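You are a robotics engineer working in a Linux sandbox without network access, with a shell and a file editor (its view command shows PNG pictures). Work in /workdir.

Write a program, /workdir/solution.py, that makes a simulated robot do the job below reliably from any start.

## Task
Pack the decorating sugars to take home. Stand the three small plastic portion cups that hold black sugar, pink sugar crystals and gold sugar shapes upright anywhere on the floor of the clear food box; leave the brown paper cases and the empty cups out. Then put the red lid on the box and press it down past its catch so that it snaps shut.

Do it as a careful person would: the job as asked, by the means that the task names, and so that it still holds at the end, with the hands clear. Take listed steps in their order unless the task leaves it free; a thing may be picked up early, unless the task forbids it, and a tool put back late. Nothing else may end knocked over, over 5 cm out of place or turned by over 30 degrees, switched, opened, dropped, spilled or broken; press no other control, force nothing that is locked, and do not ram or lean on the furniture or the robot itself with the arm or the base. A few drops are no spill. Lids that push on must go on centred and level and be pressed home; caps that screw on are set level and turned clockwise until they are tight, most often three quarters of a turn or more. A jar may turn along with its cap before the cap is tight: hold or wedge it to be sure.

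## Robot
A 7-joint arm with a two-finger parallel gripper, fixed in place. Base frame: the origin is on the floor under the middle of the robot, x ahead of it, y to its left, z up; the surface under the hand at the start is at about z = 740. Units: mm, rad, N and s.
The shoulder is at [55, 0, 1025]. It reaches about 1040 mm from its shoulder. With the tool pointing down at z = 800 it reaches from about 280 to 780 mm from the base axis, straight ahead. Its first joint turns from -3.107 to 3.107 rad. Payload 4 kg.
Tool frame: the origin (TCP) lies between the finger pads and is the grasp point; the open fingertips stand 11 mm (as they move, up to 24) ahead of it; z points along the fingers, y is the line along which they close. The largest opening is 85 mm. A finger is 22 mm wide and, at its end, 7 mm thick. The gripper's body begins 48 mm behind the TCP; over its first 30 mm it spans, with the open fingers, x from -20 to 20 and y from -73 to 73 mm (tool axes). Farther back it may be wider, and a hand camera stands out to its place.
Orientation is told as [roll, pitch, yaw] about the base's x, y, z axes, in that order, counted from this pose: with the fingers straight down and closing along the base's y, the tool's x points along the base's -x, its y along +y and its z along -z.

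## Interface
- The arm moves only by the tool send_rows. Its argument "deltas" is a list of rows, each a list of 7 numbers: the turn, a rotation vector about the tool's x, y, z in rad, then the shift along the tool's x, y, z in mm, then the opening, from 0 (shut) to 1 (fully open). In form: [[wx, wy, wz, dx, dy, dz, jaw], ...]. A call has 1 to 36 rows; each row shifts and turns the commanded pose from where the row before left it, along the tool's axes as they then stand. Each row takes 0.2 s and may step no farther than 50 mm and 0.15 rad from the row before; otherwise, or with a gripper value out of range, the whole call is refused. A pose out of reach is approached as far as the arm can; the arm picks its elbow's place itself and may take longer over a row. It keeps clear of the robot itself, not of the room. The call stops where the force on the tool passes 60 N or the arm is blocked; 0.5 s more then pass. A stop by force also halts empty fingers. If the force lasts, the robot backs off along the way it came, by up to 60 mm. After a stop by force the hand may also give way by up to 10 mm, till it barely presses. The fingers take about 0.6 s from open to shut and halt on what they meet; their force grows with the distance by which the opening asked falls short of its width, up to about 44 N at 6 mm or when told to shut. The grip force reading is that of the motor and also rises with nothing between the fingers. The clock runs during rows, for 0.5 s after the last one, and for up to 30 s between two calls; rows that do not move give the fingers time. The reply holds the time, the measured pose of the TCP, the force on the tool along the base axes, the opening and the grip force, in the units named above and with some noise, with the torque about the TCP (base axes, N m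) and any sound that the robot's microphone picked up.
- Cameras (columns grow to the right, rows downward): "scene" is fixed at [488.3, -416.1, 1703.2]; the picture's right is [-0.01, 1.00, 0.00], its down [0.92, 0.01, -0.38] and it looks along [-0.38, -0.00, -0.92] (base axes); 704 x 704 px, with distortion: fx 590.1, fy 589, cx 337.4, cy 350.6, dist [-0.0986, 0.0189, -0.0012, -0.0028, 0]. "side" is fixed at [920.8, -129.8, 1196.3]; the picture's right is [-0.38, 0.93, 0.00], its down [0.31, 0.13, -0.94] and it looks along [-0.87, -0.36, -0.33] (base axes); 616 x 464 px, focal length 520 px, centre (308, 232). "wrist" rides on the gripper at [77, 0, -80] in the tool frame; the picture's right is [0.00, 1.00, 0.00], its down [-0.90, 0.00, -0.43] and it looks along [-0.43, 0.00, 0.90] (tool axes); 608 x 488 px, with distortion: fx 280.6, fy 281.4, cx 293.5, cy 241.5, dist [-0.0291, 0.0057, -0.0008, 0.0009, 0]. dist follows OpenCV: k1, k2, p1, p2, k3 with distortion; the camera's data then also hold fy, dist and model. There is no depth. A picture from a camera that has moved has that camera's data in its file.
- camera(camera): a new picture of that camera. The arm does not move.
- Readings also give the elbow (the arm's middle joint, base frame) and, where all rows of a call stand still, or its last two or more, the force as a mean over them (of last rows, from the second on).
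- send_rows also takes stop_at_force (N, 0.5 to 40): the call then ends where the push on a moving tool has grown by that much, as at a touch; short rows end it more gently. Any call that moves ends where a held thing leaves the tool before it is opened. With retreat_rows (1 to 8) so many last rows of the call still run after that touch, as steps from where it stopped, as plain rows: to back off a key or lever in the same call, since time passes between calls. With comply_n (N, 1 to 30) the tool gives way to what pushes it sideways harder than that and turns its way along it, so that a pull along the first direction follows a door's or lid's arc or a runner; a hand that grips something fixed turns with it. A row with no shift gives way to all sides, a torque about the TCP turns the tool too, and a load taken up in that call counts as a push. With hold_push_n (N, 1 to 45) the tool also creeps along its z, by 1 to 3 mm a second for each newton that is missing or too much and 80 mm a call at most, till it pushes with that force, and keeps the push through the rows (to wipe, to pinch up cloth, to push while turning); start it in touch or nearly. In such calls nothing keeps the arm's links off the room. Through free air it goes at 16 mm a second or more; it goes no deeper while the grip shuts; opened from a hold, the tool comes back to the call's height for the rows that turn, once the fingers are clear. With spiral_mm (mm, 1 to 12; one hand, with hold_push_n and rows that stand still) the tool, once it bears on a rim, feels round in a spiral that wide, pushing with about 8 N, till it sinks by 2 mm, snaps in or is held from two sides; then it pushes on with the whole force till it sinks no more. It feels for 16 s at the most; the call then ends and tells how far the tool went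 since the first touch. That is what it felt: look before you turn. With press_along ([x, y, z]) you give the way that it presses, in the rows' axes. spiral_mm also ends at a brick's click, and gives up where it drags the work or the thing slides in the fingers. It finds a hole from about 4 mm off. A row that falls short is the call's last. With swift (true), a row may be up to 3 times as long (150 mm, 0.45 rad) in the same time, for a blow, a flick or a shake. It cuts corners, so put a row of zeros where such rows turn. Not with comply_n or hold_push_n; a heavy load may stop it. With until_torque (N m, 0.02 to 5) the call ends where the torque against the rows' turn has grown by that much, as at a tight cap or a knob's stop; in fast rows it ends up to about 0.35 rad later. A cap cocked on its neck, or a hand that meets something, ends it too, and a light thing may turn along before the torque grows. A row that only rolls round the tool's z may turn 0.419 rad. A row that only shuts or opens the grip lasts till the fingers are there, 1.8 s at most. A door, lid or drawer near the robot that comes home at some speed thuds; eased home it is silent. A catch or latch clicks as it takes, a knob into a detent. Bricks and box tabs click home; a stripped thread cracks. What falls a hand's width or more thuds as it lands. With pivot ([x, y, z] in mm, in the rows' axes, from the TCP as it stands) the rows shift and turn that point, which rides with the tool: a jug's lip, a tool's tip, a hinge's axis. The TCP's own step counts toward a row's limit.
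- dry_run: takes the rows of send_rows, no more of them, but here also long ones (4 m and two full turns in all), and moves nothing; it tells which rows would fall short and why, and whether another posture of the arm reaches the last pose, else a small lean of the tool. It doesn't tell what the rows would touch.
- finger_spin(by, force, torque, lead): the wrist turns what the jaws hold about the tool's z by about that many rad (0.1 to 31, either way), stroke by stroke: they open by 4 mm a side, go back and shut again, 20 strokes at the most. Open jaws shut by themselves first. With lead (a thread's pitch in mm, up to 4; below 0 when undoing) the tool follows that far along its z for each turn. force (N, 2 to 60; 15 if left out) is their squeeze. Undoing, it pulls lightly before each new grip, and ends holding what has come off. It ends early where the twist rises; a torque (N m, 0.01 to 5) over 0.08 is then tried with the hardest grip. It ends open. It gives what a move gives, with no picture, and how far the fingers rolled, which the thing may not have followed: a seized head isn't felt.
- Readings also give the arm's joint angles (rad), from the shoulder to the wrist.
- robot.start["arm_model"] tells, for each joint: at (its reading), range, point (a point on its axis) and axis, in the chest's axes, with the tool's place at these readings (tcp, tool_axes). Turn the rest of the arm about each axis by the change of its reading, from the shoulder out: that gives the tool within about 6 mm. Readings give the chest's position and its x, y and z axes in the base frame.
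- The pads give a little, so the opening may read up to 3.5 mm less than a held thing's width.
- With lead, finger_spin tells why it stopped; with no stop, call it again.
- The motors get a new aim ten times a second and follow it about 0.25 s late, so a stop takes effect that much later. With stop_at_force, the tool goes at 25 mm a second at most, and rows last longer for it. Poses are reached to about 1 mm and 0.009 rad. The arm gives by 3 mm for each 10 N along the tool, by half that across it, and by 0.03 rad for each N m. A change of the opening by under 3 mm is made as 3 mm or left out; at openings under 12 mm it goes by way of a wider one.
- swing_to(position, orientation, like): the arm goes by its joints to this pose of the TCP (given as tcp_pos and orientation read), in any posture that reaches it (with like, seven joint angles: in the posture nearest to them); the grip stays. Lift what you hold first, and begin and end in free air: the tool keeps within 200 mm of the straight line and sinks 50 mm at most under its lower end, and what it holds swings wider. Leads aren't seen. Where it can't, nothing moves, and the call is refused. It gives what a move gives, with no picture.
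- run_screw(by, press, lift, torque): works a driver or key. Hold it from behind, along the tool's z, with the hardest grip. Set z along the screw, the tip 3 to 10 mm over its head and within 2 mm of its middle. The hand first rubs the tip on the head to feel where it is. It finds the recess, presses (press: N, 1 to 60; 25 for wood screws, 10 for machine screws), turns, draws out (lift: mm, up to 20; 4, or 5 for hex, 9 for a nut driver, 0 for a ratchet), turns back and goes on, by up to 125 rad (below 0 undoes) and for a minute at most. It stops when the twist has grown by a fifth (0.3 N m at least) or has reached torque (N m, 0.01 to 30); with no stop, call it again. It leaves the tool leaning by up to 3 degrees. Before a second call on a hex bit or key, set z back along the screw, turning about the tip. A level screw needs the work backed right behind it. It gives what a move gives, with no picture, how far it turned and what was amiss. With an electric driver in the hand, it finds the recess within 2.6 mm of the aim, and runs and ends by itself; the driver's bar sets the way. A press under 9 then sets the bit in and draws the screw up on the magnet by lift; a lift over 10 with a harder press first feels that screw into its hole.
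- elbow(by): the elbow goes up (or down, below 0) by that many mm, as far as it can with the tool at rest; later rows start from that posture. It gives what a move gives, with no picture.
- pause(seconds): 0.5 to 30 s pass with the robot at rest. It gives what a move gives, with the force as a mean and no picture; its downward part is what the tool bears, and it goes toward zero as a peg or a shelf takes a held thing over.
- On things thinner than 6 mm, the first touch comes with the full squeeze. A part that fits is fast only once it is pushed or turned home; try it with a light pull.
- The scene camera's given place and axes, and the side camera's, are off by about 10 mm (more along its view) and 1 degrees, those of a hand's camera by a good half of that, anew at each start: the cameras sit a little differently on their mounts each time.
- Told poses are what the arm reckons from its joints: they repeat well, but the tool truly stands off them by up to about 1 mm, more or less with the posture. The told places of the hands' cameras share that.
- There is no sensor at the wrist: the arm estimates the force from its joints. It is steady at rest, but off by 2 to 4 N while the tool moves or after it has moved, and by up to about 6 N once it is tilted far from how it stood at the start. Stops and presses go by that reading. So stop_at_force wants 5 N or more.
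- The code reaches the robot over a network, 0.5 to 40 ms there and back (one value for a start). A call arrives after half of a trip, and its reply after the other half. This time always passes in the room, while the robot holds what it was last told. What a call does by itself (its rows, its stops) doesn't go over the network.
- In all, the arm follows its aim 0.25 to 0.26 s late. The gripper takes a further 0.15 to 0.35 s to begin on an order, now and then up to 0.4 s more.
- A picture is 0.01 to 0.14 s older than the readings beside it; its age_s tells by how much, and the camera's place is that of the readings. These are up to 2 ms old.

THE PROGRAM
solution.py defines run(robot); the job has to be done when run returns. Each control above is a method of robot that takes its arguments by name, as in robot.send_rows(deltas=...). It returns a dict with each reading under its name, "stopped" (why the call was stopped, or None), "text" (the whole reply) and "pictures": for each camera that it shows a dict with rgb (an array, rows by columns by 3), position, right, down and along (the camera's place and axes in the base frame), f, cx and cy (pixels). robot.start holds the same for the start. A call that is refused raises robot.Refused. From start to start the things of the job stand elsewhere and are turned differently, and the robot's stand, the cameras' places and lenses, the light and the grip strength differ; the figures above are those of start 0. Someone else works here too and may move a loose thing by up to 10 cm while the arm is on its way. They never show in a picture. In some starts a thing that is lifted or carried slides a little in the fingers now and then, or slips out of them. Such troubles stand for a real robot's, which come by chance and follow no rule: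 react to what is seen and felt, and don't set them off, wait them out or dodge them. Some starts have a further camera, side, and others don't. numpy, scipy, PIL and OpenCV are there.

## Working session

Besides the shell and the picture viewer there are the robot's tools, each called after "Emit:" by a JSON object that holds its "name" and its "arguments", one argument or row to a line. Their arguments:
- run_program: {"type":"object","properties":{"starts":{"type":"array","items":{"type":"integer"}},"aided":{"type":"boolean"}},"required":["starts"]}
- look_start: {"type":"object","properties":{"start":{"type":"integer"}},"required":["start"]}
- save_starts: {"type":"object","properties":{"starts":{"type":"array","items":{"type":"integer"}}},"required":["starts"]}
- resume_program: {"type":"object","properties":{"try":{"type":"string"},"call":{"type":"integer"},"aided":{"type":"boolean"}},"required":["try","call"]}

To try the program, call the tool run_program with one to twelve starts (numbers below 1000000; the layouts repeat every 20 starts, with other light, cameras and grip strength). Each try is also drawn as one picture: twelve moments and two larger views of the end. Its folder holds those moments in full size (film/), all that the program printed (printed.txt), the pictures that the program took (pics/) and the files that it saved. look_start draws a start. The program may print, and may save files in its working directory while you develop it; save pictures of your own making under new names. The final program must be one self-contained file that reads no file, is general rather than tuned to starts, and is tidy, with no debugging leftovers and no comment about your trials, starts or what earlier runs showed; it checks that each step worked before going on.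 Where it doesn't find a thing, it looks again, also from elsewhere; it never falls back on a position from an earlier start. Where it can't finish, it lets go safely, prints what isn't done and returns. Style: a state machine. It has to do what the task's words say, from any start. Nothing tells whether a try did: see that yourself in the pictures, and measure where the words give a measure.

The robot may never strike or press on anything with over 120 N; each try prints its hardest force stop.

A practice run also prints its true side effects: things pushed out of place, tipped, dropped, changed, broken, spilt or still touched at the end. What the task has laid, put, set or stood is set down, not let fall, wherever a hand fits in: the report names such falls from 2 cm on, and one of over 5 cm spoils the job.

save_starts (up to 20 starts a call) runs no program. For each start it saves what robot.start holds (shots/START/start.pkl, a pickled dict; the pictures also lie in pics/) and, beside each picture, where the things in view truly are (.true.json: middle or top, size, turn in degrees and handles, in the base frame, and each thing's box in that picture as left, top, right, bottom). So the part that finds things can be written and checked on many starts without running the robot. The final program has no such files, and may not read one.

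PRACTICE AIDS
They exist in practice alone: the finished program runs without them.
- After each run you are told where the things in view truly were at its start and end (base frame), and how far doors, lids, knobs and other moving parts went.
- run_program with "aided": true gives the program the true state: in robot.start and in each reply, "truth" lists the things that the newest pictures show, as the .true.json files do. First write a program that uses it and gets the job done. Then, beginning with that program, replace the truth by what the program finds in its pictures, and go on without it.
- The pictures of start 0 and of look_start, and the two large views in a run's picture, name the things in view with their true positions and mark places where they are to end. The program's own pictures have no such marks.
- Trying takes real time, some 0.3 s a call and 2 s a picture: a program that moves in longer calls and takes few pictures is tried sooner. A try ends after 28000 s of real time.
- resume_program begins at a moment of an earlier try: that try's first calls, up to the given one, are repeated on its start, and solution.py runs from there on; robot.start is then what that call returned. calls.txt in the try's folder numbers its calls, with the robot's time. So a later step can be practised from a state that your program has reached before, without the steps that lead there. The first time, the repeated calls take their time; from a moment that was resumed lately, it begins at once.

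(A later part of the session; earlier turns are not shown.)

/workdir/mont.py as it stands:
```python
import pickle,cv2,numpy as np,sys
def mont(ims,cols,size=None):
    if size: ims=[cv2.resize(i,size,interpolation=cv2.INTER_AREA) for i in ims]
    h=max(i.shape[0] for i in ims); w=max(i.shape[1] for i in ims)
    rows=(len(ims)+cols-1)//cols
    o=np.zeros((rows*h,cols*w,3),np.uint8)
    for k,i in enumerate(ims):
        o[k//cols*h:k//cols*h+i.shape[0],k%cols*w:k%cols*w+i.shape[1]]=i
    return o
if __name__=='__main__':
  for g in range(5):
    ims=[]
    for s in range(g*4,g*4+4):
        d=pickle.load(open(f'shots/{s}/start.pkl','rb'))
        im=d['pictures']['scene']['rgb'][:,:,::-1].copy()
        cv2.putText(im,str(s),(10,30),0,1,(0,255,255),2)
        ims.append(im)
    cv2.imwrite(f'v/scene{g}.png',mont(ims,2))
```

Emit:
{"name": "run_program", "arguments": {
  "starts": [7,8,9,10,11,12]
}}

```text
start 7: the program ran to its end; ended at 170 s after 117 calls; force stops 0; side effects: cup pink tipped; picture: runs/028_start7/film.png
truly, at the start (base frame, mm): portion cup of black sugar middle [603.0, -155.0, 755.0], turned -104.0 degrees; box top [433.0, -93.0, 744.0], turned 174.0 degrees; portion cup of pink sugar crystals middle [775.0, -27.0, 755.0], turned 90.0 degrees; portion cup of gold sugar shapes middle [823.0, 49.0, 755.0], turned 93.0 degrees; take-home box middle [433.0, -93.0, 774.0], turned 174.0 degrees; lid middle [430.0, 190.0, 758.0], turned 90.0 degrees; teaspoon middle [430.0, 535.0, 747.0], turned -180.0 degrees; teaspoon middle [412.0, 571.0, 747.0], turned 178.0 degrees; wiping cloth middle [642.0, 188.0, 741.0], its own corners [[726.0, 98.0, 742.0], [731.0, 267.0, 742.0], [563.0, 274.0, 741.0], [558.0, 105.0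, 741.0]], 100% lying open; teaspoon middle [434.0, 607.0, 747.0], turned 176.0 degrees
truly, at the end (base frame, mm): portion cup of black sugar middle [426.0, -70.0, 759.0], turned -170.0 degrees; box top [433.0, -93.0, 744.0], turned 174.0 degrees; portion cup of pink sugar crystals middle [770.0, -33.0, 757.0], turned 131.0 degrees; portion cup of gold sugar shapes middle [823.0, 49.0, 755.0], turned 93.0 degrees; take-home box middle [433.0, -93.0, 774.0], turned 174.0 degrees; kitchen cleaner spray trigger middle [335.0, -767.0, 965.0], turned to -0.0 degrees (shut 0.0, open 20.0); kitchen cleaner spray middle [335.0, -730.0, 875.0], turned 90.0 degrees; brush water beaker middle [430.0, -690.0, 790.0], turned 90.0 degrees; kitchen roll middle [390.0, -870.0, 855.0], turned 90.0 degrees
truly, parts that move: kitchen cleaner spray trigger turns from 0 (shut) to 20 (open) degrees: -0 at the start, -0 to -0 on the way, -0 at the end
   0.0 s  calibrate
          mount [2.82, -0.08, 0.31, -0.75, 0.04, -0.09] [429.8 189.9 767. ] [90.4] 1.0 False
  18.1 s  find_box
          box [433.4 -92.9 808. ] [173.9] 0.68
          packed
  26.8 s  find_cups
          grasp black 10.0 0.0
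  34.8 s  pick_cup
          again [-0.6  0.2  0. ]
          grip 41.3 1.5
          in hand 0.52
  44.7 s  carry_cup
  48.9 s  stand_cup
          still [ 0.7 -1. ] [-0.] 0.51
          still [0.1 0. ] [-0.] 0.49
          still [0.1 0.1] [-0.] 0.37
  59.2 s  find_box
          box [433.3 -93.5 808. ] [173.9] 0.68
          packed black [-10.  22.]
  62.2 s  find_cups
          grasp pink 9.6 0.05
  70.6 s  pick_cup
          again [-0.3 -0.6  0. ]
          grip 36.8 12.2
          stopped: stopped in row 1: the held thing left the tool; the commanded pose is now the measured one
  78.1 s  recover
  82.3 s  find_box
          box [433.  -93.3 808. ] [173.3] 0.64
          box [433.9 -93.1 808. ] [173.9] 0.65
          packed black [-10.  22.]
  91.8 s  find_cups
          grasp pink 9.6 0.05
  96.2 s  pick_cup
          again [-0.2 -1.   0. ]
          grip 39.9 0.0
          in hand 0.0
 106.0 s  put_cup_back
          stopped: stopped in row 4: the held thing left the tool; the commanded pose is now the measured one
 111.5 s  recover
 115.5 s  find_box
          box [432.5 -93.4 808. ] [173.8] 0.56
          survey scene 3 [26.2  0.3 32.1 -0.8 -2.6 -0.4]
          box [433.9 -93.  808. ] [173.9] 0.61
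          packed black [-10.  22.]
 124.2 s  find_cups
Gave up, because the cup of pink sugar wasn't found standing upright. Not done: the cup of pink sugar is not packed; the cup of gold sugar is not packed; the lid is not shut

start 8: the program ran to its end; ended at 182 s after 136 calls; force stops 0; side effects: none; picture: runs/028_start8/film.png
truly, at the start (base frame, mm): portion cup of black sugar middle [697.0, -17.0, 755.0], turned 90.0 degrees; box top [386.0, -34.0, 744.0], turned -177.0 degrees; portion cup of pink sugar crystals middle [725.0, 23.0, 755.0], turned 90.0 degrees; portion cup of gold sugar shapes middle [734.0, 67.0, 755.0], turned 90.0 degrees; take-home box middle [386.0, -34.0, 774.0], turned -177.0 degrees; baking case of rainbow sprinkles middle [624.0, 3.0, 755.0], turned 90.0 degrees; frog pattern card middle [655.0, -150.0, 740.0], its own corners [[725.0, -258.0, 740.0], [726.0, -42.0, 740.0], [586.0, -42.0, 740.0], [585.0, -258.0, 740.0]], 100% lying open; table sponge middle [537.0, -265.0, 756.0]; baking case of sugar pearls middle [662.0, 83.0, 755.0], turned 90.0 degrees; baking case of mixed sprinkles middle [812.0, -201.0, 755.0], turned 90.0 degrees; yellow icing dollop middle [822.0, 44.0, 749.0]; painted cake middle [867.0, -65.0, 760.0]; wiping cloth middle [592.0, 238.0, 741.0], its own corners [[676.0, 148.0, 742.0], [681.0, 317.0, 742.0], [513.0, 324.0, 741.0], [508.0, 155.0, 741.0]], 100% lying open; used wooden palette middle [858.0, -13.0, 742.0], turned 90.0 degrees; lid middle [380.0, 240.0, 758.0], turned 90.0 degrees
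truly, at the end (base frame, mm): portion cup of black sugar middle [418.0, -34.0, 759.0], turned 84.0 degrees; box top [379.0, -35.0, 744.0], turned -178.0 degrees; portion cup of pink sugar crystals middle [368.0, -12.0, 759.0], turned -65.0 degrees; portion cup of gold sugar shapes middle [370.0, -63.0, 759.0], turned -4.0 degrees; take-home box middle [379.0, -35.0, 774.0], turned -178.0 degrees; lid middle [379.0, -35.0, 806.0], turned 2.0 degrees; baking case of rainbow sprinkles middle [624.0, 3.0, 755.0], turned 90.0 degrees; baking case of sugar pearls middle [662.0, 83.0, 755.0], turned 90.0 degrees; wiping cloth middle [592.0, 238.0, 741.0], its own corners [[676.0, 148.0, 742.0], [681.0, 317.0, 742.0], [513.0, 324.0, 741.0], [508.0, 155.0, 741.0]], 100% lying open; table sponge middle [537.0, -265.0, 756.0]; frog pattern card middle [655.0, -150.0, 740.0], its own corners [[725.0, -258.0, 740.0], [726.0, -42.0, 740.0], [586.0, -42.0, 740.0], [585.0, -258.0, 740.0]], 100% lying open
   0.0 s  calibrate
          mount [3.44, -1.9, 4.38, 0.47, -0.81, 0.32] [379.1 239.3 767. ] [90.] 1.0 False
  19.4 s  find_box
          box [385.3 -34.5 808. ] [2.5] 1.0
          packed
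  28.3 s  find_cups
          grasp pink 9.6 0.0
  35.4 s  pick_cup
          again [-0.1  0.6  0. ]
          grip 41.3 2.0
          in hand 0.31
  46.5 s  carry_cup
  55.7 s  stand_cup
          still [0.2 0.1] [0.1] 0.9
          still [-0.5 -0.2] [0.] 0.57
          still [-0.2  0.2] [0.] 0.53
  66.2 s  find_box
          box [385.4 -34.5 808. ] [2.5] 1.0
          packed pink [-10.  23.]
  69.1 s  find_cups
          grasp gold 10.0 0.0
  72.2 s  pick_cup
          again [0.4 0.  0. ]
          grip 41.3 1.0
          in hand 0.35
  81.8 s  carry_cup
  87.1 s  stand_cup
          still [-0.4 -0.1] [-0.] 0.83
          still [ 0.2 -0.3] [0.1] 0.8
          still [-0.5  0.1] [-0.2] 0.54
  97.5 s  find_box
          box [385.4 -34.3 808. ] [2.5] 1.0
          packed pink [-10.  23.] gold [-10. -28.]
 100.9 s  find_cups
          grasp black 9.9 0.0
 103.9 s  pick_cup
          again [0.4 0.1 0. ]
          grip 40.9 1.0
          in hand 0.58
 113.8 s  carry_cup
 117.4 s  stand_cup
          still [ 0.6 -0.1] [-0.1] 0.77
          still [-0.2 -0.2] [0.2] 0.76
          still [-0.2  0.2] [-0.1] 0.43
 127.8 s  find_box
          box [385.1 -34.5 808. ] [2.5] 1.0
          packed black [38. -1.] pink [-10.  23.] gold [-10. -28.]
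 129.5 s  pinch_lid
          lid [379.5 239.2 767. ] [90.  0.]
          again [0.1 0.  0. ] 0.91
          again [-0.2 -0.1  0. ] 0.53
          pinched 11.9 [-0.4 -0.4  0. ] [ 0.   0.  -0.1] 0.46 787.3
          held [-0.1  0.4  0.2] [-0.2 -0.2  0. ] 0.49
 145.5 s  carry_lid
          held [ 0.2 -0.3 -3.1] [-0.3  2.3 -0. ] 0.46
          still [ 0.4 -0.2] [-0.1] 0.59
 150.5 s  seat_lid
          near end True -0.1 [0.8, 1.0, -1.7]
 161.8 s  press_lid
          lid [378.2 -35.8 816.3] [2.2 0. ]
          touch 0.0
          pressed True 28.8 -1.9
 180.1 s  check_lid
          lid [378.3 -35.1 815.3] [2.2 0. ]
Done: the three cups are in the box and its lid has snapped shut.

start 9: the program ran to its end; ended at 182 s after 144 calls; force stops 0; side effects: none; picture: runs/028_start9/film.png
truly, at the start (base frame, mm): portion cup of black sugar middle [647.0, -67.0, 755.0], turned 90.0 degrees; box top [385.0, -38.0, 744.0], turned -38.0 degrees; portion cup of pink sugar crystals middle [675.0, -27.0, 755.0], turned 90.0 degrees; portion cup of gold sugar shapes middle [684.0, 17.0, 755.0], turned 90.0 degrees; take-home box middle [385.0, -38.0, 774.0], turned -38.0 degrees; lid middle [330.0, 190.0, 758.0], turned 90.0 degrees; wiping cloth middle [542.0, 188.0, 741.0], its own corners [[626.0, 98.0, 742.0], [631.0, 267.0, 742.0], [463.0, 274.0, 741.0], [458.0, 105.0, 741.0]], 100% lying open; baking case of sugar pearls middle [612.0, 33.0, 755.0], turned 90.0 degrees; baking case of rainbow sprinkles middle [574.0, -47.0, 755.0], turned 90.0 degrees
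truly, at the end (base frame, mm): portion cup of black sugar middle [356.0, -88.0, 759.0], turned 38.0 degrees; box top [322.0, -63.0, 744.0], turned -38.0 degrees; portion cup of pink sugar crystals middle [329.0, -38.0, 759.0], turned 49.0 degrees; portion cup of gold sugar shapes middle [309.0, -84.0, 759.0], turned 124.0 degrees; take-home box middle [322.0, -63.0, 774.0], turned -38.0 degrees; lid middle [322.0, -63.0, 806.0], turned 142.0 degrees; table sponge middle [487.0, -315.0, 756.0]; baking case of rainbow sprinkles middle [574.0, -47.0, 755.0], turned 90.0 degrees; frog pattern card middle [605.0, -200.0, 740.0], its own corners [[675.0, -308.0, 740.0], [676.0, -92.0, 740.0], [536.0, -92.0, 740.0], [535.0, -308.0, 740.0]], 100% lying open; baking case of sugar pearls middle [612.0, 33.0, 755.0], turned 90.0 degrees; wiping cloth middle [542.0, 188.0, 741.0], its own corners [[626.0, 98.0, 742.0], [631.0, 267.0, 742.0], [463.0, 274.0, 741.0], [458.0, 105.0, 741.0]], 100% lying open
   0.0 s  calibrate
          mount [-3.6, -1.18, 1.17, -0.33, 0.94, 0.23] [330.2 190.8 767. ] [89.9] 1.0 False
  16.9 s  find_box
          box [385.6 -37.2 808. ] [141.4] 1.0
          packed
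  25.6 s  find_cups
          grasp pink 9.6 0.0
  32.4 s  pick_cup
          again [-0.2  0.3  0. ]
          grip 41.2 2.2
          in hand 0.3
  45.8 s  carry_cup
  49.5 s  stand_cup
          still [-0.3  0.6] [0.] 0.81
          still [ 4.3 -5. ] [1.1] 0.09
  53.0 s  find_box
          box [317.  -57.9 808. ] [141.4] 0.69
  55.1 s  carry_cup
  58.8 s  stand_cup
          still [-0.6 -0.2] [-0.] 0.81
          still [0.1 0.2] [0.] 0.74
          still [-0.2 -0.1] [0.1] 0.55
  69.1 s  find_box
          box [316.7 -58.5 808. ] [141.4] 0.98
          packed pink [-10.  24.]
  71.6 s  find_cups
          grasp gold 10.0 0.0
  74.8 s  pick_cup
          again [ 0.2 -0.1  0. ]
          grip 41.2 2.1
          in hand 0.35
  84.9 s  carry_cup
  89.8 s  stand_cup
          still [-0.3  0.3] [-0.] 0.87
          still [-0.3 -0.1] [-0.] 0.59
          still [ 0.2 -0.1] [-0.] 0.53
 100.1 s  find_box
          box [316.5 -58.3 808. ] [141.4] 0.98
          packed pink [-10.  24.] gold [  3. -25.]
 102.6 s  find_cups
          grasp black 9.9 0.0
 105.7 s  pick_cup
          again [0.3 0.3 0. ]
          grip 40.8 0.6
          in hand 0.59
 116.0 s  carry_cup
 119.9 s  stand_cup
          still [ 0.5 -0.1] [0.] 0.72
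          still [-0.4  0.1] [0.] 0.71
          still [-0.1  0.1] [0.1] 0.38
 130.2 s  find_box
          box [316.7 -58.3 808. ] [141.4] 0.98
          packed black [42.  1.] pink [-10.  24.] gold [  3. -25.]
 132.3 s  pinch_lid
          lid [330.1 190.6 767. ] [89.9  0. ]
          again [0.5 0.1 0. ] 0.92
          again [-0.3 -0.2  0. ] 0.56
          pinched 12.0 [0.6 0.3 0. ] [ 0.  0. -0.] 0.5 787.4
          held [-0.2 -0.   0.2] [-0.1 -0.1 -0. ] 0.49
 147.9 s  carry_lid
          held [-0.  -0.1 -0. ] [ 0.1  0.  -0.1] 0.47
          still [0.5 0.1] [0.1] 0.48
 151.3 s  seat_lid
          near end True 0.0 [-1.3, -0.1, 1.6]
 162.3 s  press_lid
          lid [321.8 -62.7 816.2] [141.5   0.2]
          touch 0.2
          pressed True 32.2 -1.7
 180.7 s  check_lid
          lid [321.9 -62.9 814.8] [141.5   0.2]
Done: the three cups are in the box and its lid has snapped shut.

start 10: the program ran to its end; ended at 181 s after 139 calls; force stops 0; side effects: none; picture: runs/028_start10/film.png
truly, at the start (base frame, mm): portion cup of black sugar middle [697.0, -67.0, 755.0], turned 90.0 degrees; box top [411.0, -14.0, 744.0], turned 96.0 degrees; portion cup of pink sugar crystals middle [725.0, -27.0, 755.0], turned 90.0 degrees; portion cup of gold sugar shapes middle [741.0, 43.0, 755.0], turned -7.0 degrees; take-home box middle [411.0, -14.0, 774.0], turned 96.0 degrees; table sponge middle [537.0, -315.0, 756.0]; baking case of rainbow sprinkles middle [624.0, -47.0, 755.0], turned 90.0 degrees; frog pattern card middle [655.0, -200.0, 740.0], its own corners [[725.0, -308.0, 740.0], [726.0, -92.0, 740.0], [586.0, -92.0, 740.0], [585.0, -308.0, 740.0]], 100% lying open; baking case of sugar pearls middle [662.0, 33.0, 755.0],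 turned 90.0 degrees
truly, at the end (base frame, mm): portion cup of black sugar middle [383.0, 2.0, 759.0], turned 87.0 degrees; portion cup of pink sugar crystals middle [437.0, 8.0, 759.0], turned 14.0 degrees; portion cup of gold sugar shapes middle [413.0, -43.0, 759.0], turned -94.0 degrees; take-home box middle [410.0, -5.0, 774.0], turned 96.0 degrees; lid middle [410.0, -5.0, 806.0], turned 96.0 degrees; baking case of rainbow sprinkles middle [624.0, -47.0, 755.0], turned 90.0 degrees; baking case of sugar pearls middle [662.0, 33.0, 755.0], turned 90.0 degrees; wiping cloth middle [592.0, 188.0, 741.0], its own corners [[676.0, 98.0, 742.0], [681.0, 267.0, 742.0], [513.0, 274.0, 741.0], [508.0, 105.0, 741.0]], 100% lying open; table sponge middle [537.0, -315.0, 756.0]; frog pattern card middle [655.0, -200.0, 740.0], its own corners [[725.0, -308.0, 740.0], [726.0, -92.0, 740.0], [586.0, -92.0, 740.0], [585.0, -308.0, 740.0]], 100% lying open
   0.0 s  calibrate
          mount [1.7, 2.87, 4.06, -0.2, 0.09, -0.81] [380.2 189.7 767. ] [90.1] 0.99 False
  18.9 s  find_box
          box [411.1 -14.2 808. ] [95.9] 1.0
          packed
  27.2 s  find_cups
          grasp pink 9.6 0.0
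  34.2 s  pick_cup
          again [0.4 0.6 0. ]
          grip 41.3 2.2
          in hand 0.33
  46.9 s  carry_cup
  51.5 s  stand_cup
          still [0.  0.8] [0.] 0.76
          still [-0.1  0.1] [-0.] 0.61
          still [ 0.  -0.3] [0.1] 0.53
  61.8 s  find_box
          box [411.2 -14.3 808. ] [95.9] 1.0
          packed pink [-9. 27.]
  63.5 s  find_cups
          grasp black 9.9 0.0
  66.4 s  pick_cup
          again [0.4 0.2 0. ]
          grip 40.8 1.7
          in hand 0.58
  77.8 s  carry_cup
  81.9 s  stand_cup
          still [-0.2  0.3] [0.] 0.76
          still [ 0.  -0.2] [0.] 0.61
          still [1.1 0.2] [-0.2] 0.26
  92.4 s  find_box
          box [411.2 -14.4 808. ] [95.9] 1.0
          packed black [-10. -26.] pink [-9. 27.]
  94.1 s  find_cups
          grasp gold 10.0 0.0
  97.1 s  pick_cup
          again [0.5 0.5 0. ]
          grip 41.3 1.8
          in hand 0.34
 107.4 s  carry_cup
 112.5 s  stand_cup
          still [ 0.5 -0.4] [0.1] 0.75
          still [-0.  -0.3] [-0.1] 0.66
          still [0.1 0.2] [0.3] 0.43
 123.0 s  find_box
          box [411.  -14.1 808. ] [95.9] 1.0
          packed black [-10. -26.] pink [-9. 27.] gold [39. -0.]
 126.3 s  pinch_lid
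          lid [380.  189.7 767. ] [90.1  0. ]
          again [0.7 0.  0. ] 0.94
          again [ 0.1 -0.3  0. ] 0.58
          pinched 12.0 [0.8 0.4 0. ] [0.  0.  0.2] 0.45 787.6
          held [-0.2  0.3  0.3] [-0.2 -0.2  0.2] 0.47
 141.9 s  carry_lid
          held [-0.1  0.1  0.2] [-0.3 -0.1  0.2] 0.45
          still [0.6 0.6] [-0.] 0.55
 145.9 s  seat_lid
          near end True 7.2 [1.2, -0.7, -0.6]
          near end True -0.4 [0.3, -0.8, 1.1]
 161.9 s  press_lid
          lid [410.7  -5.4 816.3] [-83.8   0.1]
          touch 0.2
          pressed True 22.5 -1.6
 179.1 s  check_lid
          lid [410.4  -5.4 815. ] [-83.8   0.1]
Done: the three cups are in the box and its lid has snapped shut.

start 11: the program ran to its end; ended at 102 s after 74 calls; force stops 0; side effects: cup black tipped; cup black was dropped, not set down; portion cup of black sugar was let fall 7 cm into its place; picture: runs/028_start11/film.png
truly, at the start (base frame, mm): portion cup of black sugar middle [797.0, -67.0, 755.0], turned 90.0 degrees; box top [538.0, -4.0, 744.0], turned -21.0 degrees; portion cup of pink sugar crystals middle [825.0, -27.0, 755.0], turned 90.0 degrees; portion cup of gold sugar shapes middle [823.0, 164.0, 755.0], turned 180.0 degrees; take-home box middle [538.0, -4.0, 774.0], turned -21.0 degrees; table sponge middle [637.0, -315.0, 756.0]
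truly, at the end (base frame, mm): portion cup of black sugar middle [791.0, -18.0, 756.0], turned -67.0 degrees; box top [538.0, -4.0, 744.0], turned -21.0 degrees; portion cup of pink sugar crystals middle [839.0, 3.0, 755.0], turned 65.0 degrees; portion cup of gold sugar shapes middle [823.0, 164.0, 755.0], turned 180.0 degrees; take-home box middle [538.0, -4.0, 774.0], turned -21.0 degrees; kitchen cleaner spray trigger middle [385.0, -767.0, 965.0], turned to -0.0 degrees (shut 0.0, open 20.0); kitchen cleaner spray middle [385.0, -730.0, 875.0], turned 90.0 degrees; kitchen roll middle [440.0, -870.0, 855.0], turned 90.0 degrees; brush water beaker middle [480.0, -690.0, 790.0], turned 90.0 degrees
truly, parts that move: kitchen cleaner spray trigger turns from 0 (shut) to 20 (open) degrees: -0 at the start, -0 to -0 on the way, -0 at the end
   0.0 s  calibrate
          mount [2.36, 4.56, -3.06, -1.1, -0.98, 1.12] [480.6 189.8 767. ] [89.9] 0.96 False
  18.0 s  find_box
          box [538.4  -4.2 808. ] [159.1] 0.96
          packed
  26.6 s  find_cups
          grasp black 4.1 0.15
  33.5 s  pick_cup
          again [0.3 0.2 0. ]
          grip 41.2 2.2
          stopped: stopped in row 7: the held thing left the tool; the commanded pose is now the measured one
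  43.7 s  recover
  46.3 s  find_box
          box [538.1  -4.2 808. ] [159.1] 0.95
          packed
  49.2 s  find_cups
Gave up, because the cup of black sugar wasn't found standing upright. Not done: the cup of black sugar is not packed; the cup of pink sugar is not packed; the cup of gold sugar is not packed; the lid is not shut

start 12: the program ran to its end; ended at 340 s after 271 calls; force stops 0; side effects: cup gold broken; picture: runs/028_start12/film.png
truly, at the start (base frame, mm): portion cup of black sugar middle [148.0, -644.0, 755.0], turned -149.0 degrees; box top [112.0, -484.0, 744.0], turned 140.0 degrees; portion cup of pink sugar crystals middle [387.0, -709.0, 755.0], turned 45.0 degrees; portion cup of gold sugar shapes middle [344.0, -540.0, 755.0], turned 122.0 degrees; take-home box middle [112.0, -484.0, 774.0], turned 140.0 degrees; lid middle [297.0, -311.0, 758.0], turned 45.0 degrees; table sponge middle [51.0, -779.0, 756.0]; baking case of rainbow sprinkles middle [301.0, -651.0, 755.0], turned 45.0 degrees
truly, at the end (base frame, mm): portion cup of black sugar middle [115.0, -455.0, 759.0], turned 178.0 degrees; box top [107.0, -482.0, 744.0], turned 140.0 degrees; portion cup of pink sugar crystals middle [83.0, -496.0, 759.0], turned -20.0 degrees; portion cup of gold sugar shapes middle [137.0, -507.0, 759.0], turned 135.0 degrees; take-home box middle [107.0, -482.0, 774.0], turned 140.0 degrees; lid middle [107.0, -482.0, 806.0], turned -40.0 degrees; baking case of rainbow sprinkles middle [301.0, -651.0, 755.0], turned 45.0 degrees; baking case of sugar pearls middle [385.0, -622.0, 755.0], turned 45.0 degrees; wiping cloth middle [445.0, -463.0, 741.0], its own corners [[441.0, -586.0, 742.0], [564.0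, -470.0, 742.0], [450.0, -346.0, 741.0], [327.0, -461.0, 741.0]], 100% lying open; table sponge middle [51.0, -779.0, 756.0]; frog pattern card middle [216.0, -782.0, 740.0], its own corners [[188.0, -907.0, 740.0], [341.0, -755.0, 740.0], [243.0, -656.0, 740.0], [90.0, -808.0, 740.0]], 100% lying open
8 0.0
  99.3 s  pick_cup
          again [-0.3 -0.7  0. ]
          stopped: stopped in row 2: the held thing left the tool; the commanded pose is now the measured one
 108.9 s  recover
 113.2 s  find_box
          box [ 110.9 -482.9  808. ] [140.3] 1.0
          packed black [-11.  25.] pink [ -9. -26.]
 115.7 s  find_cups
          grasp gold 9.8 0.0
 118.3 s  pick_cup
          again None
 120.7 s  find_cups
          grasp gold 9.8 0.0
 123.1 s  pick_cup
          again None
          grip 40.3 0.1
          in hand 0.0
 135.9 s  put_cup_back
 145.2 s  find_cups
          grasp gold 9.8 0.0
 147.5 s  pick_cup
          again [-0.9 -0.3  0. ]
          grip 40.3 0.0
          in hand 0.0
 159.6 s  put_cup_back
 169.1 s  find_cups
          grasp gold 9.8 0.0
 171.2 s  pick_cup
          again None
          grip 40.3 0.0
          in hand 0.0
 181.6 s  put_cup_back
 190.9 s  find_cups
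          grasp gold 9.8 0.0
 193.0 s  pick_cup
          again None
          grip 40.3 0.1
          in hand 0.0
 203.6 s  put_cup_back
 213.3 s  find_cups
          grasp gold 9.8 0.0
 215.6 s  pick_cup
          again None
          grip 40.3 0.1
          in hand 0.0
 226.3 s  put_cup_back
 235.7 s  find_cups
          grasp gold 9.8 0.0
 238.0 s  pick_cup
          again [-2.1 -0.4  0. ]
          grip 40.3 0.1
          in hand 0.0
 249.1 s  put_cup_back
 258.4 s  find_cups
          grasp gold 9.9 0.0
 260.7 s  pick_cup
          again [-1.1  0.8  0. ]
          grip 40.3 0.2
          in hand 0.33
 270.8 s  carry_cup
 274.1 s  stand_cup
          still [0.8 0. ] [0.] 0.78
          still [-0.3 -0.1] [-0.] 0.74
          still [-0. -0.] [0.1] 0.43
 284.6 s  find_box
          box [ 111.  -482.6  808. ] [140.3] 1.0
          packed black [-11.  25.] pink [ -9. -27.] gold [40.  0.]
 286.9 s  pinch_lid
          lid [ 295.3 -310.5  767. ] [45.2  0. ]
          again [ 0.5 -0.   0. ] 0.94
          again [0.4 0.  0. ] 0.52
          pinched 12.0 [ 0.6 -0.4  0. ] [0.  0.  0.4] 0.44 786.4
          held [-0.   0.5  0.1] [ 0.3 -0.1  0.2] 0.44
 303.3 s  carry_lid
          held [0.2 0.1 0.1] [ 0.3 -0.1  0.3] 0.45
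          still [ 0.3 -0.8] [-0.1] 0.47
 308.1 s  seat_lid
          near end True 0.1 [0.6, -1.0, 0.7]
 319.4 s  press_lid
          lid [ 106.1 -481.3  815.9] [-39.7   0.4]
          touch -0.8
          pressed True 23.8 -2.5
 338.5 s  check_lid
          lid [ 106.1 -481.1  815. ] [-39.8   0.3]
Done: the three cups are in the box and its lid has snapped shut.
```

```bash
cd /workdir && ls runs/028_start7 runs/028_start7/pics | head -80; sed -n 1,200p runs/028_start7/calls.txt | cut -c1-220 | sed -n 45,90p; cat dev/dbg.py
```

```text
runs/028_start7:
calls.txt
film
film.png
pics
printed.txt
solution.py

runs/028_start7/pics:
000_scene.json
000_scene.png
000_side.json
000_side.png
000_wrist.json
000_wrist.png
001_scene.json
001_scene.png
005_wrist.json
005_wrist.png
007_wrist.json
007_wrist.png
009_wrist.json
009_wrist.png
012_wrist.json
012_wrist.png
014_wrist.json
014_wrist.png
015_scene.json
015_scene.png
019_wrist.json
019_wrist.png
021_wrist.json
021_wrist.png
022_scene.json
022_scene.png
025_wrist.json
025_wrist.png
028_wrist.json
028_wrist.png
030_wrist.json
030_wrist.png
038_wrist.json
038_wrist.png
042_wrist.json
042_wrist.png
044_wrist.json
044_wrist.png
046_wrist.json
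046_wrist.png
055_wrist.json
055_wrist.png
056_scene.json
056_scene.png
059_wrist.json
059_wrist.png
062_wrist.json
062_wrist.png
064_wrist.json
064_wrist.png
075_wrist.json
075_wrist.png
079_wrist.json
079_wrist.png
081_wrist.json
081_wrist.png
084_wrist.json
084_wrist.png
086_wrist.json
086_wrist.png
094_wrist.json
094_wrist.png
103_wrist.json
103_wrist.png
107_scene.json
107_scene.png
109_wrist.json
109_wrist.png
113_wrist.json
113_wrist.png
114_scene.json
45 59.2 s send_rows
46 62.2 s send_rows
47 62.2 s camera
48 63.6 s camera
49 65.4 s send_rows
50 68.3 s send_rows
51 68.3 s camera
52 70.6 s send_rows
53 70.6 s camera
54 72.4 s send_rows
55 72.4 s camera
56 73.6 s send_rows
57 74.9 s send_rows
58 76.0 s send_rows
59 77.5 s send_rows
60 78.1 s send_rows
61 79.4 s send_rows
62 82.3 s send_rows
63 85.6 s send_rows
64 85.6 s camera
65 88.2 s send_rows
66 89.7 s send_rows
67 89.8 s camera
68 91.8 s send_rows
69 91.8 s camera
70 96.2 s send_rows
71 96.2 s camera
72 97.9 s send_rows
73 98.0 s camera
74 99.1 s send_rows
75 100.4 s send_rows
76 101.8 s send_rows
77 102.7 s send_rows
78 103.9 s send_rows
79 106.0 s send_rows
80 106.0 s camera
81 107.4 s send_rows
82 110.1 s send_rows
83 111.5 s send_rows
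84 112.6 s send_rows
85 115.5 s send_rows
86 118.8 s send_rows
87 118.8 s camera
88 121.3 s send_rows
89 124.2 s send_rows
90 124.3 s camera
import sys,json,glob,re,cv2,numpy as np
sys.path[:0]=['/workdir/dev','/workdir']
import P
from mont import mont
np.set_printoptions(precision=2,suppress=True,linewidth=160)
def pic(path):
    d=json.load(open(path[:-4]+'.json')); d['rgb']=cv2.imread(path)[:,:,::-1].copy(); return d
def pics(run,cam='wrist'): return sorted(glob.glob(f'/workdir/runs/{run}/pics/*_{cam}.png'))
def mount(run):
    t=open(f'/workdir/runs/{run}/printed.txt').read(); m=re.findall(r"mount \[(.*?)\]",t)[-1].replace(",", " ")
    return np.array([float(x) for x in m.split()])*P.UNITS
def view(run,k,cam='wrist'): 
    f=pics(run,cam)[k]; v=P.View(pic(f),mount(run) if cam=='wrist' else np.zeros(6)); v.img=cv2.imread(f); return v
def tool(v):
    # told camera pose -> told tool pose
    a=np.array([[0,1,0],[-0.903,0,-0.43],[-0.43,0,0.903]]).T
    return v.told@np.linalg.inv(P.pose([77,0,-80],P.Rotation.from_matrix(a).as_matrix()))
def draw(v,fits,k=2):
    im=cv2.resize(v.img,None,fx=k,fy=k,interpolation=cv2.INTER_CUBIC)
    for f in fits:
        m=P.misses(f.edges,f.frame)
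        for p,e in zip(f.edges.pixels,m): cv2.circle(im,tuple(np.round((p+.5)*k-.5).astype(int)),2,(0,255,0) if abs(e)<.9 else (255,0,255),-1)
    return im
```

```bash
cd /workdir && head -50 runs/028_start12/printed.txt; cat runs/028_start11/calls.txt | cut -c1-220 | sed -n 18,40p
```

```text
   0.0 s  calibrate
          mount [-2.69, 4.15, -1.98, -0.65, 1.63, -0.95] [ 295.5 -310.7  767. ] [45.2] 0.97 False
  17.9 s  find_box
          box [ 110.8 -482.7  808. ] [140.2] 1.0
          packed
  26.6 s  find_cups
          grasp black 10.0 0.0
  32.8 s  pick_cup
          again [ 0.1 -0.2  0. ]
          grip 41.2 1.8
          in hand 0.5
  42.7 s  carry_cup
  45.6 s  stand_cup
          still [ 0.4 -0.5] [0.1] 0.81
          still [-0.1 -0.1] [-0.] 0.75
          still [0.2 0.2] [0.1] 0.7
  56.2 s  find_box
          box [ 111.1 -482.7  808. ] [140.3] 1.0
          packed black [-11.  25.]
  58.3 s  find_cups
          grasp pink 8.0 0.25
  65.3 s  pick_cup
          again [-0.1  0.   0. ]
          grip 41.2 1.7
          in hand 0.43
  75.2 s  carry_cup
  79.9 s  stand_cup
          still [-0.3 -0.4] [-0.1] 0.76
          still [0.3 0.1] [0.] 0.7
          still [-0.  0.] [0.] 0.42
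  90.4 s  find_box
          box [ 111.1 -482.6  808. ] [140.3] 1.0
          packed black [-11.  25.] pink [ -9. -26.]
  92.8 s  find_cups
          grasp gold 9.8 0.0
  99.3 s  pick_cup
          again [-0.3 -0.7  0. ]
          stopped: stopped in row 2: the held thing left the tool; the commanded pose is now the measured one
 108.9 s  recover
 113.2 s  find_box
          box [ 110.9 -482.9  808. ] [140.3] 1.0
          packed black [-11.  25.] pink [ -9. -26.]
 115.7 s  find_cups
          grasp gold 9.8 0.0
 118.3 s  pick_cup
          again None
 120.7 s  find_cups
          grasp gold 9.8 0.0
 123.1 s  pick_cup
          again None
18 27.0 s camera
19 28.8 s send_rows
20 31.3 s send_rows
21 31.3 s camera
22 33.5 s send_rows
23 33.5 s camera
24 35.7 s send_rows
25 35.7 s camera
26 36.9 s send_rows
27 38.2 s send_rows
28 39.5 s send_rows
29 40.9 s send_rows
30 41.8 s send_rows
31 43.7 s send_rows
32 45.0 s send_rows
33 46.3 s send_rows
34 49.2 s send_rows
35 49.2 s camera
36 52.0 s send_rows
37 52.0 s camera
38 53.4 s send_rows
39 55.1 s send_rows
40 55.1 s camera
```

```bash
cd /workdir && cat dev/mont.py; ls runs/028_start11/pics | grep wrist.png; ls runs/028_start11/film; ls runs/028_start12/pics | grep wrist.png | tr '\n' ' '
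```

```text
000_wrist.png
004_wrist.png
006_wrist.png
008_wrist.png
011_wrist.png
013_wrist.png
018_wrist.png
020_wrist.png
024_wrist.png
027_wrist.png
029_wrist.png
041_wrist.png
044_wrist.png
047_wrist.png
050_wrist.png
055_wrist.png
057_wrist.png
059_wrist.png
063_wrist.png
065_wrist.png
069_wrist.png
071_wrist.png
074_wrist.png
076_wrist.png
079_wrist.png
081_wrist.png
084_wrist.png
086_wrist.png
089_wrist.png
00_0s.png
01_7s.png
02_18s.png
03_24s.png
04_34s.png
05_45s.png
06_58s.png
07_64s.png
08_76s.png
09_83s.png
10_96s.png
11_102s.png
000_wrist.png 005_wrist.png 007_wrist.png 009_wrist.png 012_wrist.png 014_wrist.png 019_wrist.png 021_wrist.png 025_wrist.png 028_wrist.png 030_wrist.png 038_wrist.png 042_wrist.png 044_wrist.png 046_wrist.png 055_wrist.png 059_wrist.png 062_wrist.png 064_wrist.png 072_wrist.png 076_wrist.png 078_wrist.png 080_wrist.png 089_wrist.png 093_wrist.png 096_wrist.png 098_wrist.png 110_wrist.png 112_wrist.png 115_wrist.png 117_wrist.png 119_wrist.png 131_wrist.png 140_wrist.png 142_wrist.png 153_wrist.png 162_wrist.png 164_wrist.png 172_wrist.png 181_wrist.png 183_wrist.png 191_wrist.png 200_wrist.png 202_wrist.png 210_wrist.png 219_wrist.png 221_wrist.png 230_wrist.png 239_wrist.png 241_wrist.png 248_wrist.png 252_wrist.png 254_wrist.png 256_wrist.png 263_wrist.png 266_wrist.png 268_wrist.png 271_wrist.png 275_wrist.png 279_wrist.png 282_wrist.png 290_wrist.png 306_wrist.png cat: dev/mont.py: No such file or directory
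```

View /workdir/runs/028_start11/film.png

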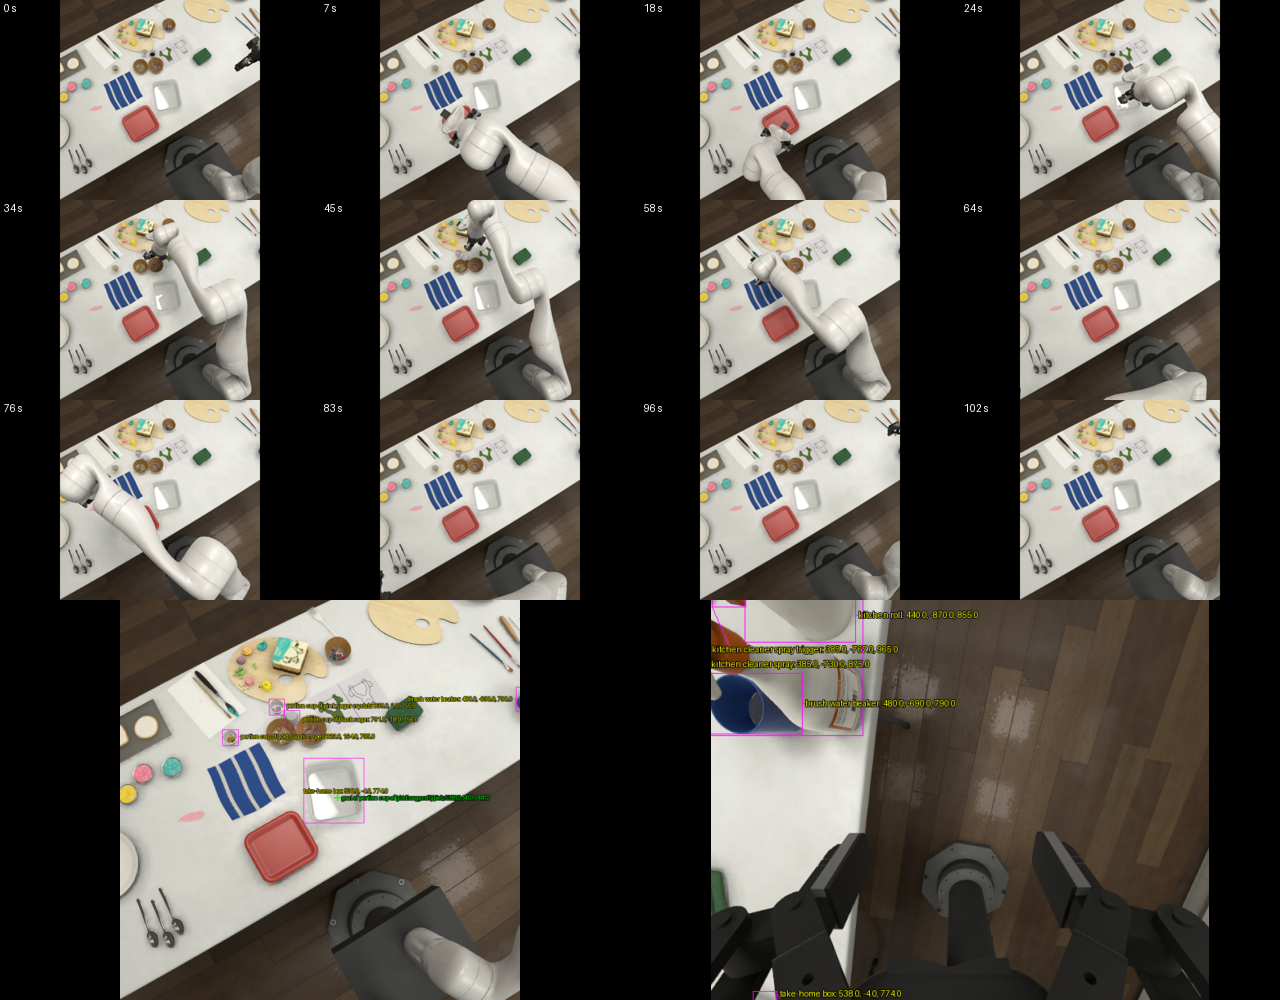

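```bash
cd /workdir && cat mont.py; cat > a.py <<'E'
import cv2,numpy as np
fs=['028_start11/pics/027','028_start11/pics/029','028_start11/pics/044','028_start7/pics/064','028_start7/pics/084','028_start7/pics/094','028_start12/pics/098','028_start12/pics/117','028_start12/pics/119']
ims=[cv2.imread(f'runs/{f}_wrist.png') for f in fs]
for im,f in zip(ims,fs): cv2.putText(im,f,(5,20),0,0.6,(0,0,255),2)
cv2.imwrite('v/a.png',np.vstack([np.hstack(ims[i:i+3]) for i in (0,3,6)]))
E
python a.py
```

```text
import pickle,cv2,numpy as np,sys
def mont(ims,cols,size=None):
    if size: ims=[cv2.resize(i,size,interpolation=cv2.INTER_AREA) for i in ims]
    h=max(i.shape[0] for i in ims); w=max(i.shape[1] for i in ims)
    rows=(len(ims)+cols-1)//cols
    o=np.zeros((rows*h,cols*w,3),np.uint8)
    for k,i in enumerate(ims):
        o[k//cols*h:k//cols*h+i.shape[0],k%cols*w:k%cols*w+i.shape[1]]=i
    return o
if __name__=='__main__':
  for g in range(5):
    ims=[]
    for s in range(g*4,g*4+4):
        d=pickle.load(open(f'shots/{s}/start.pkl','rb'))
        im=d['pictures']['scene']['rgb'][:,:,::-1].copy()
        cv2.putText(im,str(s),(10,30),0,1,(0,255,255),2)
        ims.append(im)
    cv2.imwrite(f'v/scene{g}.png',mont(ims,2))
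```

View /workdir/v/a.png

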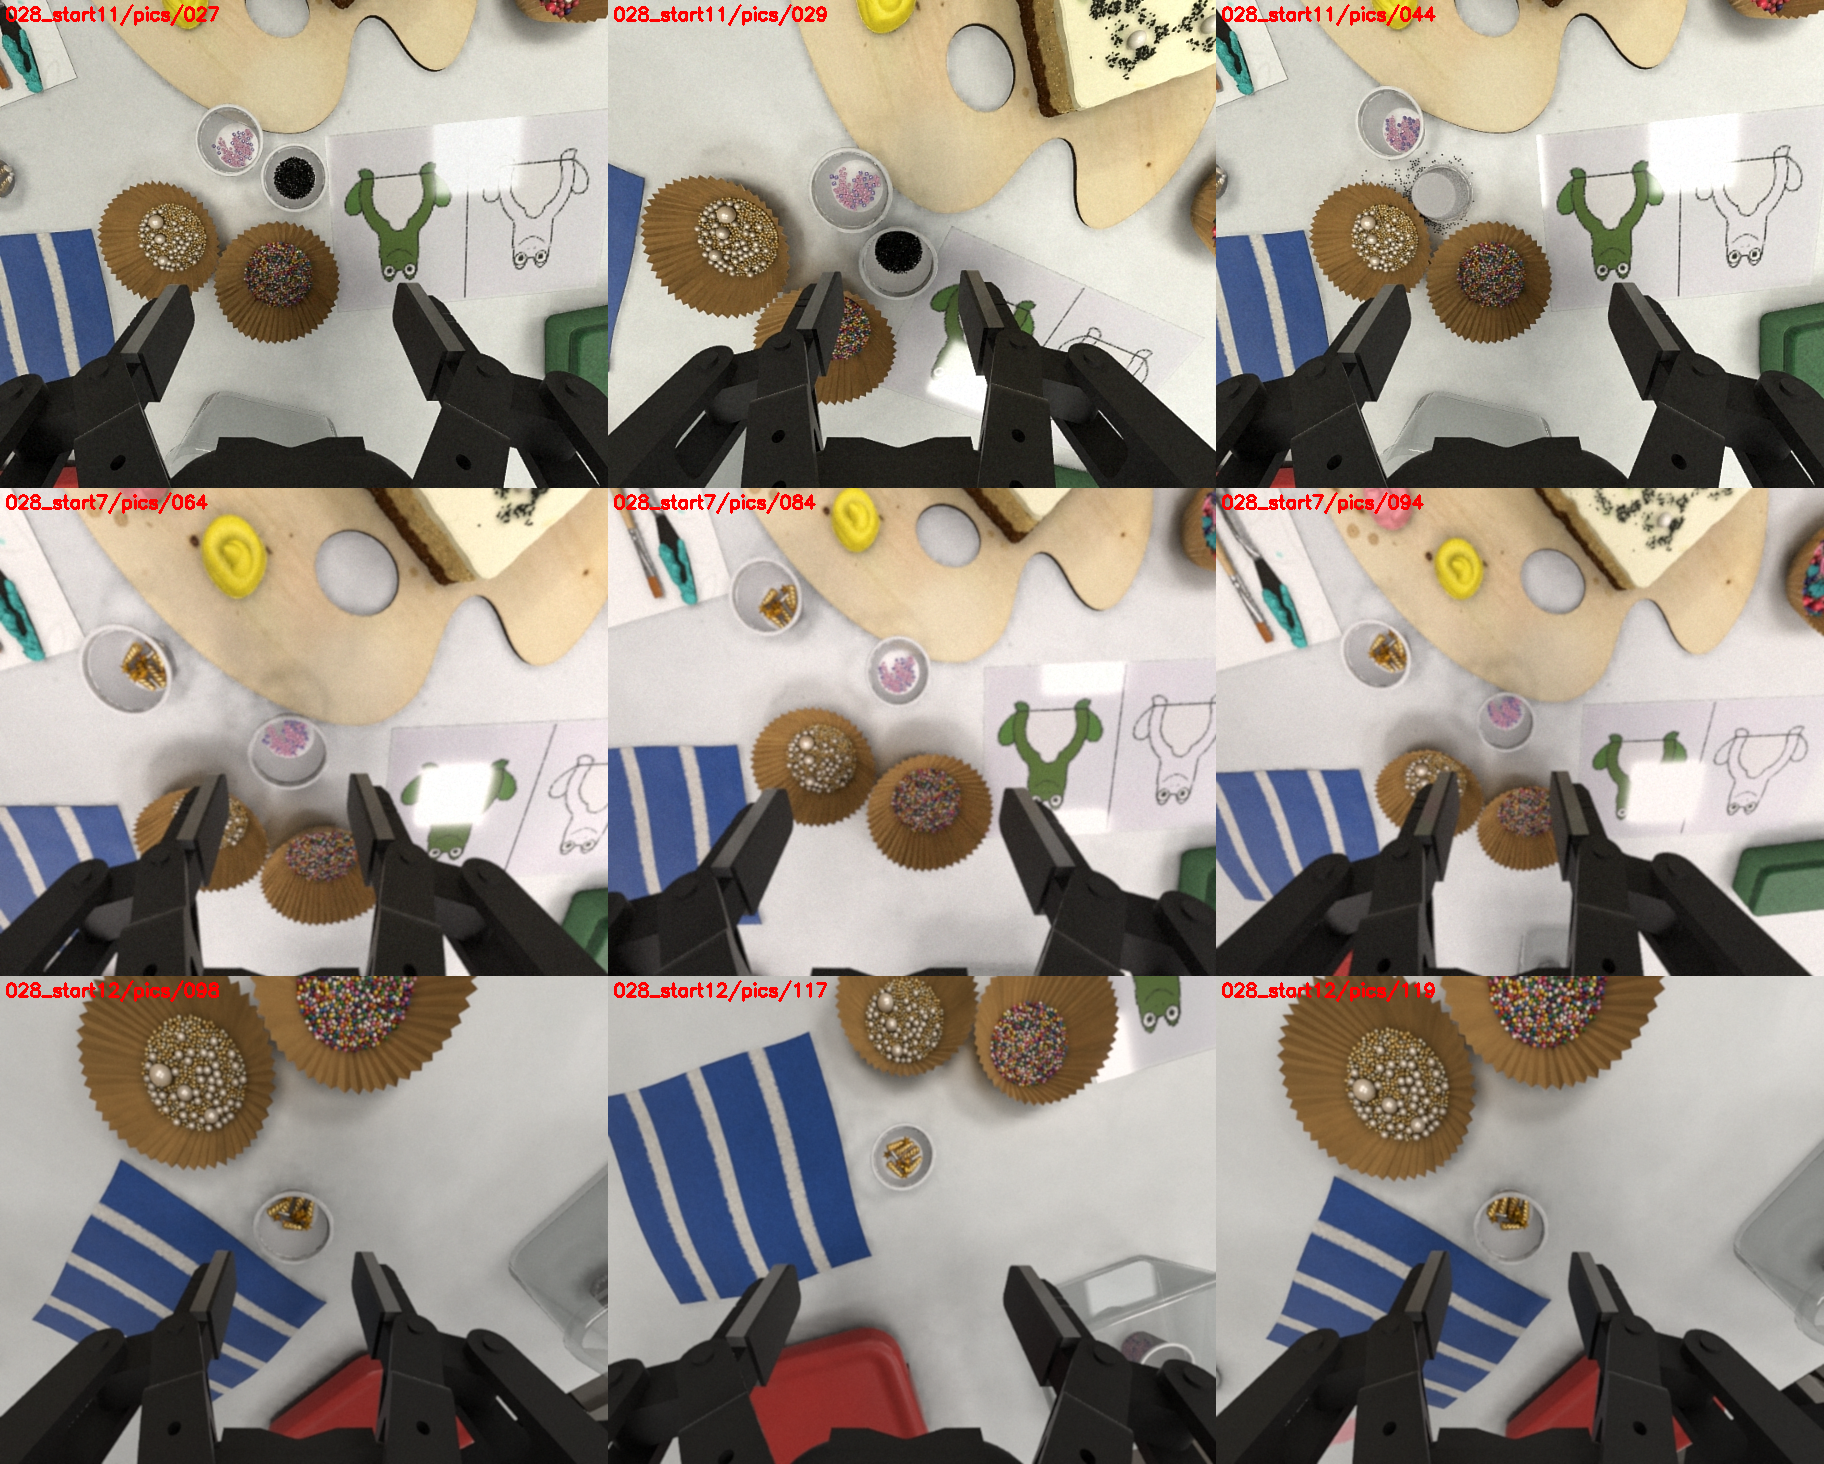

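```bash
cd /workdir && cat dev/e16.py; cat build.sh; sed -n 78,90p runs/028_start12/calls.txt; grep -h "grip " runs/02[0-8]*/printed.txt | sort | uniq -c | sort -k3 | head -60; grep -B6 -A3 "left the tool" runs/025_start6/printed.txt | head -60
```

```text
def run(robot):
    def g(w,n):
        r=robot.send_rows(deltas=[[0,0,0,0,0,0,w/85]]*n); t=r['clock']-T[0]; T[0]=r['clock']
        return f"{t:.1f}s {r['opening']}/{r['finger_force']}{'!'+str(r['heard']) if r.get('heard') else ''}{' LEFT' if r['stopped'] else ''}"
    T=[robot.start['clock']]
    for k in range(24):
        g(52,2); print(k,g(44,2),'|',g(40.4,1),'|',g(40.4,1),end='\n' if k%2 else '      ')
#!/bin/sh
# ./build.sh: with debug lines; ./build.sh final: without
cd /workdir && cat src/a_geom.py src/b_view.py src/c_things.py src/d_arm.py src/e_plan.py src/f_job.py > dev/P.py
if [ "$1" = final ]; then grep -v '#D$' dev/P.py > solution.py; else cp dev/P.py solution.py; fi
python3 -c "import solution"
78 94.8 s send_rows
79 97.1 s send_rows
80 97.2 s camera
81 99.3 s send_rows
82 99.4 s camera
83 101.6 s send_rows
84 101.6 s camera
85 102.8 s send_rows
86 104.1 s send_rows
87 105.0 s send_rows
88 106.0 s send_rows
89 107.3 s send_rows
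90 108.9 s send_rows
      1           grip 36.8 12.2
      1           grip 38.5 16.6
      1           grip 39.9 0.0
      1           grip 40.0 0.0
      2           grip 40.3 0.0
      4           grip 40.3 0.1
      1           grip 40.3 0.2
      1           grip 40.3 0.8
      1           grip 40.5 1.2
      1           grip 40.7 0.6
      1           grip 40.7 1.0
      2           grip 40.7 1.2
      1           grip 40.7 1.3
      1           grip 40.7 1.4
      1           grip 40.7 2.1
      1           grip 40.8 0.6
      1           grip 40.8 0.8
      1           grip 40.8 1.2
      1           grip 40.8 1.4
      1           grip 40.8 1.5
      1           grip 40.8 1.7
      1           grip 40.9 1.0
      1           grip 40.9 1.1
      1           grip 41.1 1.0
      2           grip 41.1 1.5
      2           grip 41.1 1.8
      1           grip 41.1 2.2
      1           grip 41.1 2.3
      1           grip 41.1 2.4
      1           grip 41.1 2.5
      1           grip 41.2 1.4
      2           grip 41.2 1.7
      1           grip 41.2 1.8
      1           grip 41.2 2.1
      2           grip 41.2 2.2
      1           grip 41.3 1.0
      1           grip 41.3 1.5
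      1           grip 41.3 1.8
      1           grip 41.3 2.0
      1           grip 41.3 2.2
          packed pink [-10.  24.]
  67.5 s  find_cups
          grasp gold 10.0 0.0
  70.7 s  pick_cup
          again [0.4 0.5 0. ]
          grip 38.5 16.6
          stopped: stopped in row 2: the held thing left the tool; the commanded pose is now the measured one
  79.2 s  recover
  83.0 s  find_box
          box [ 317.4 -137.9  808. ] [80.1] 0.89
--
          packed black [39. -0.] pink [-10.  24.] gold [ -9. -26.]
 150.4 s  pinch_lid
          lid [330.5 189.8 767. ] [89.7  0. ]
          again [ 1.1 -0.2  0. ] 0.94
          again [ 0.4 -0.1  0. ] 0.48
          pinched 12.0 [-0.1 -1.3  0. ] [ 0.   0.  -0.4] 0.41 787.5
          stopped: stopped in row 4: the held thing left the tool; the commanded pose is now the measured one
 165.7 s  recover
 168.9 s  pinch_lid
          lid [331.1 191.8 767. ] [89.3  0. ]
          again [ 1.1 -1.   0. ] 0.93
          again [0.5 0.1 0. ] 0.47
          pinched 12.0 [ 0.3 -1.5  0. ] [ 0.   0.  -0.3] 0.39 787.6
          stopped: stopped in row 6: the held thing left the tool; the commanded pose is now the measured one
 184.9 s  recover
 187.7 s  pinch_lid
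          lid [330.4 194.1 767. ] [88.8  0. ]
```

```bash
cd /workdir && cat > solution.py <<'E'
def run(robot):
    print(robot.start['opening'], robot.start['finger_force'], robot.start['clock'])
    r=robot.send_rows(deltas=[[0,0,0,0,0,0,40.4/85]]); print(r['text'])
    for k in range(3):
        r=robot.pause(seconds=0.5); print(r['clock'],r['opening'],r['finger_force'],r['stopped'],r.get('heard'))
    for k in range(3):
        r=robot.send_rows(deltas=[[0,0,0,0,0,0,40.4/85]]); print(r['clock'],r['opening'],r['finger_force'],r['stopped'],r.get('heard'))
E
```

```text
(no output)
```

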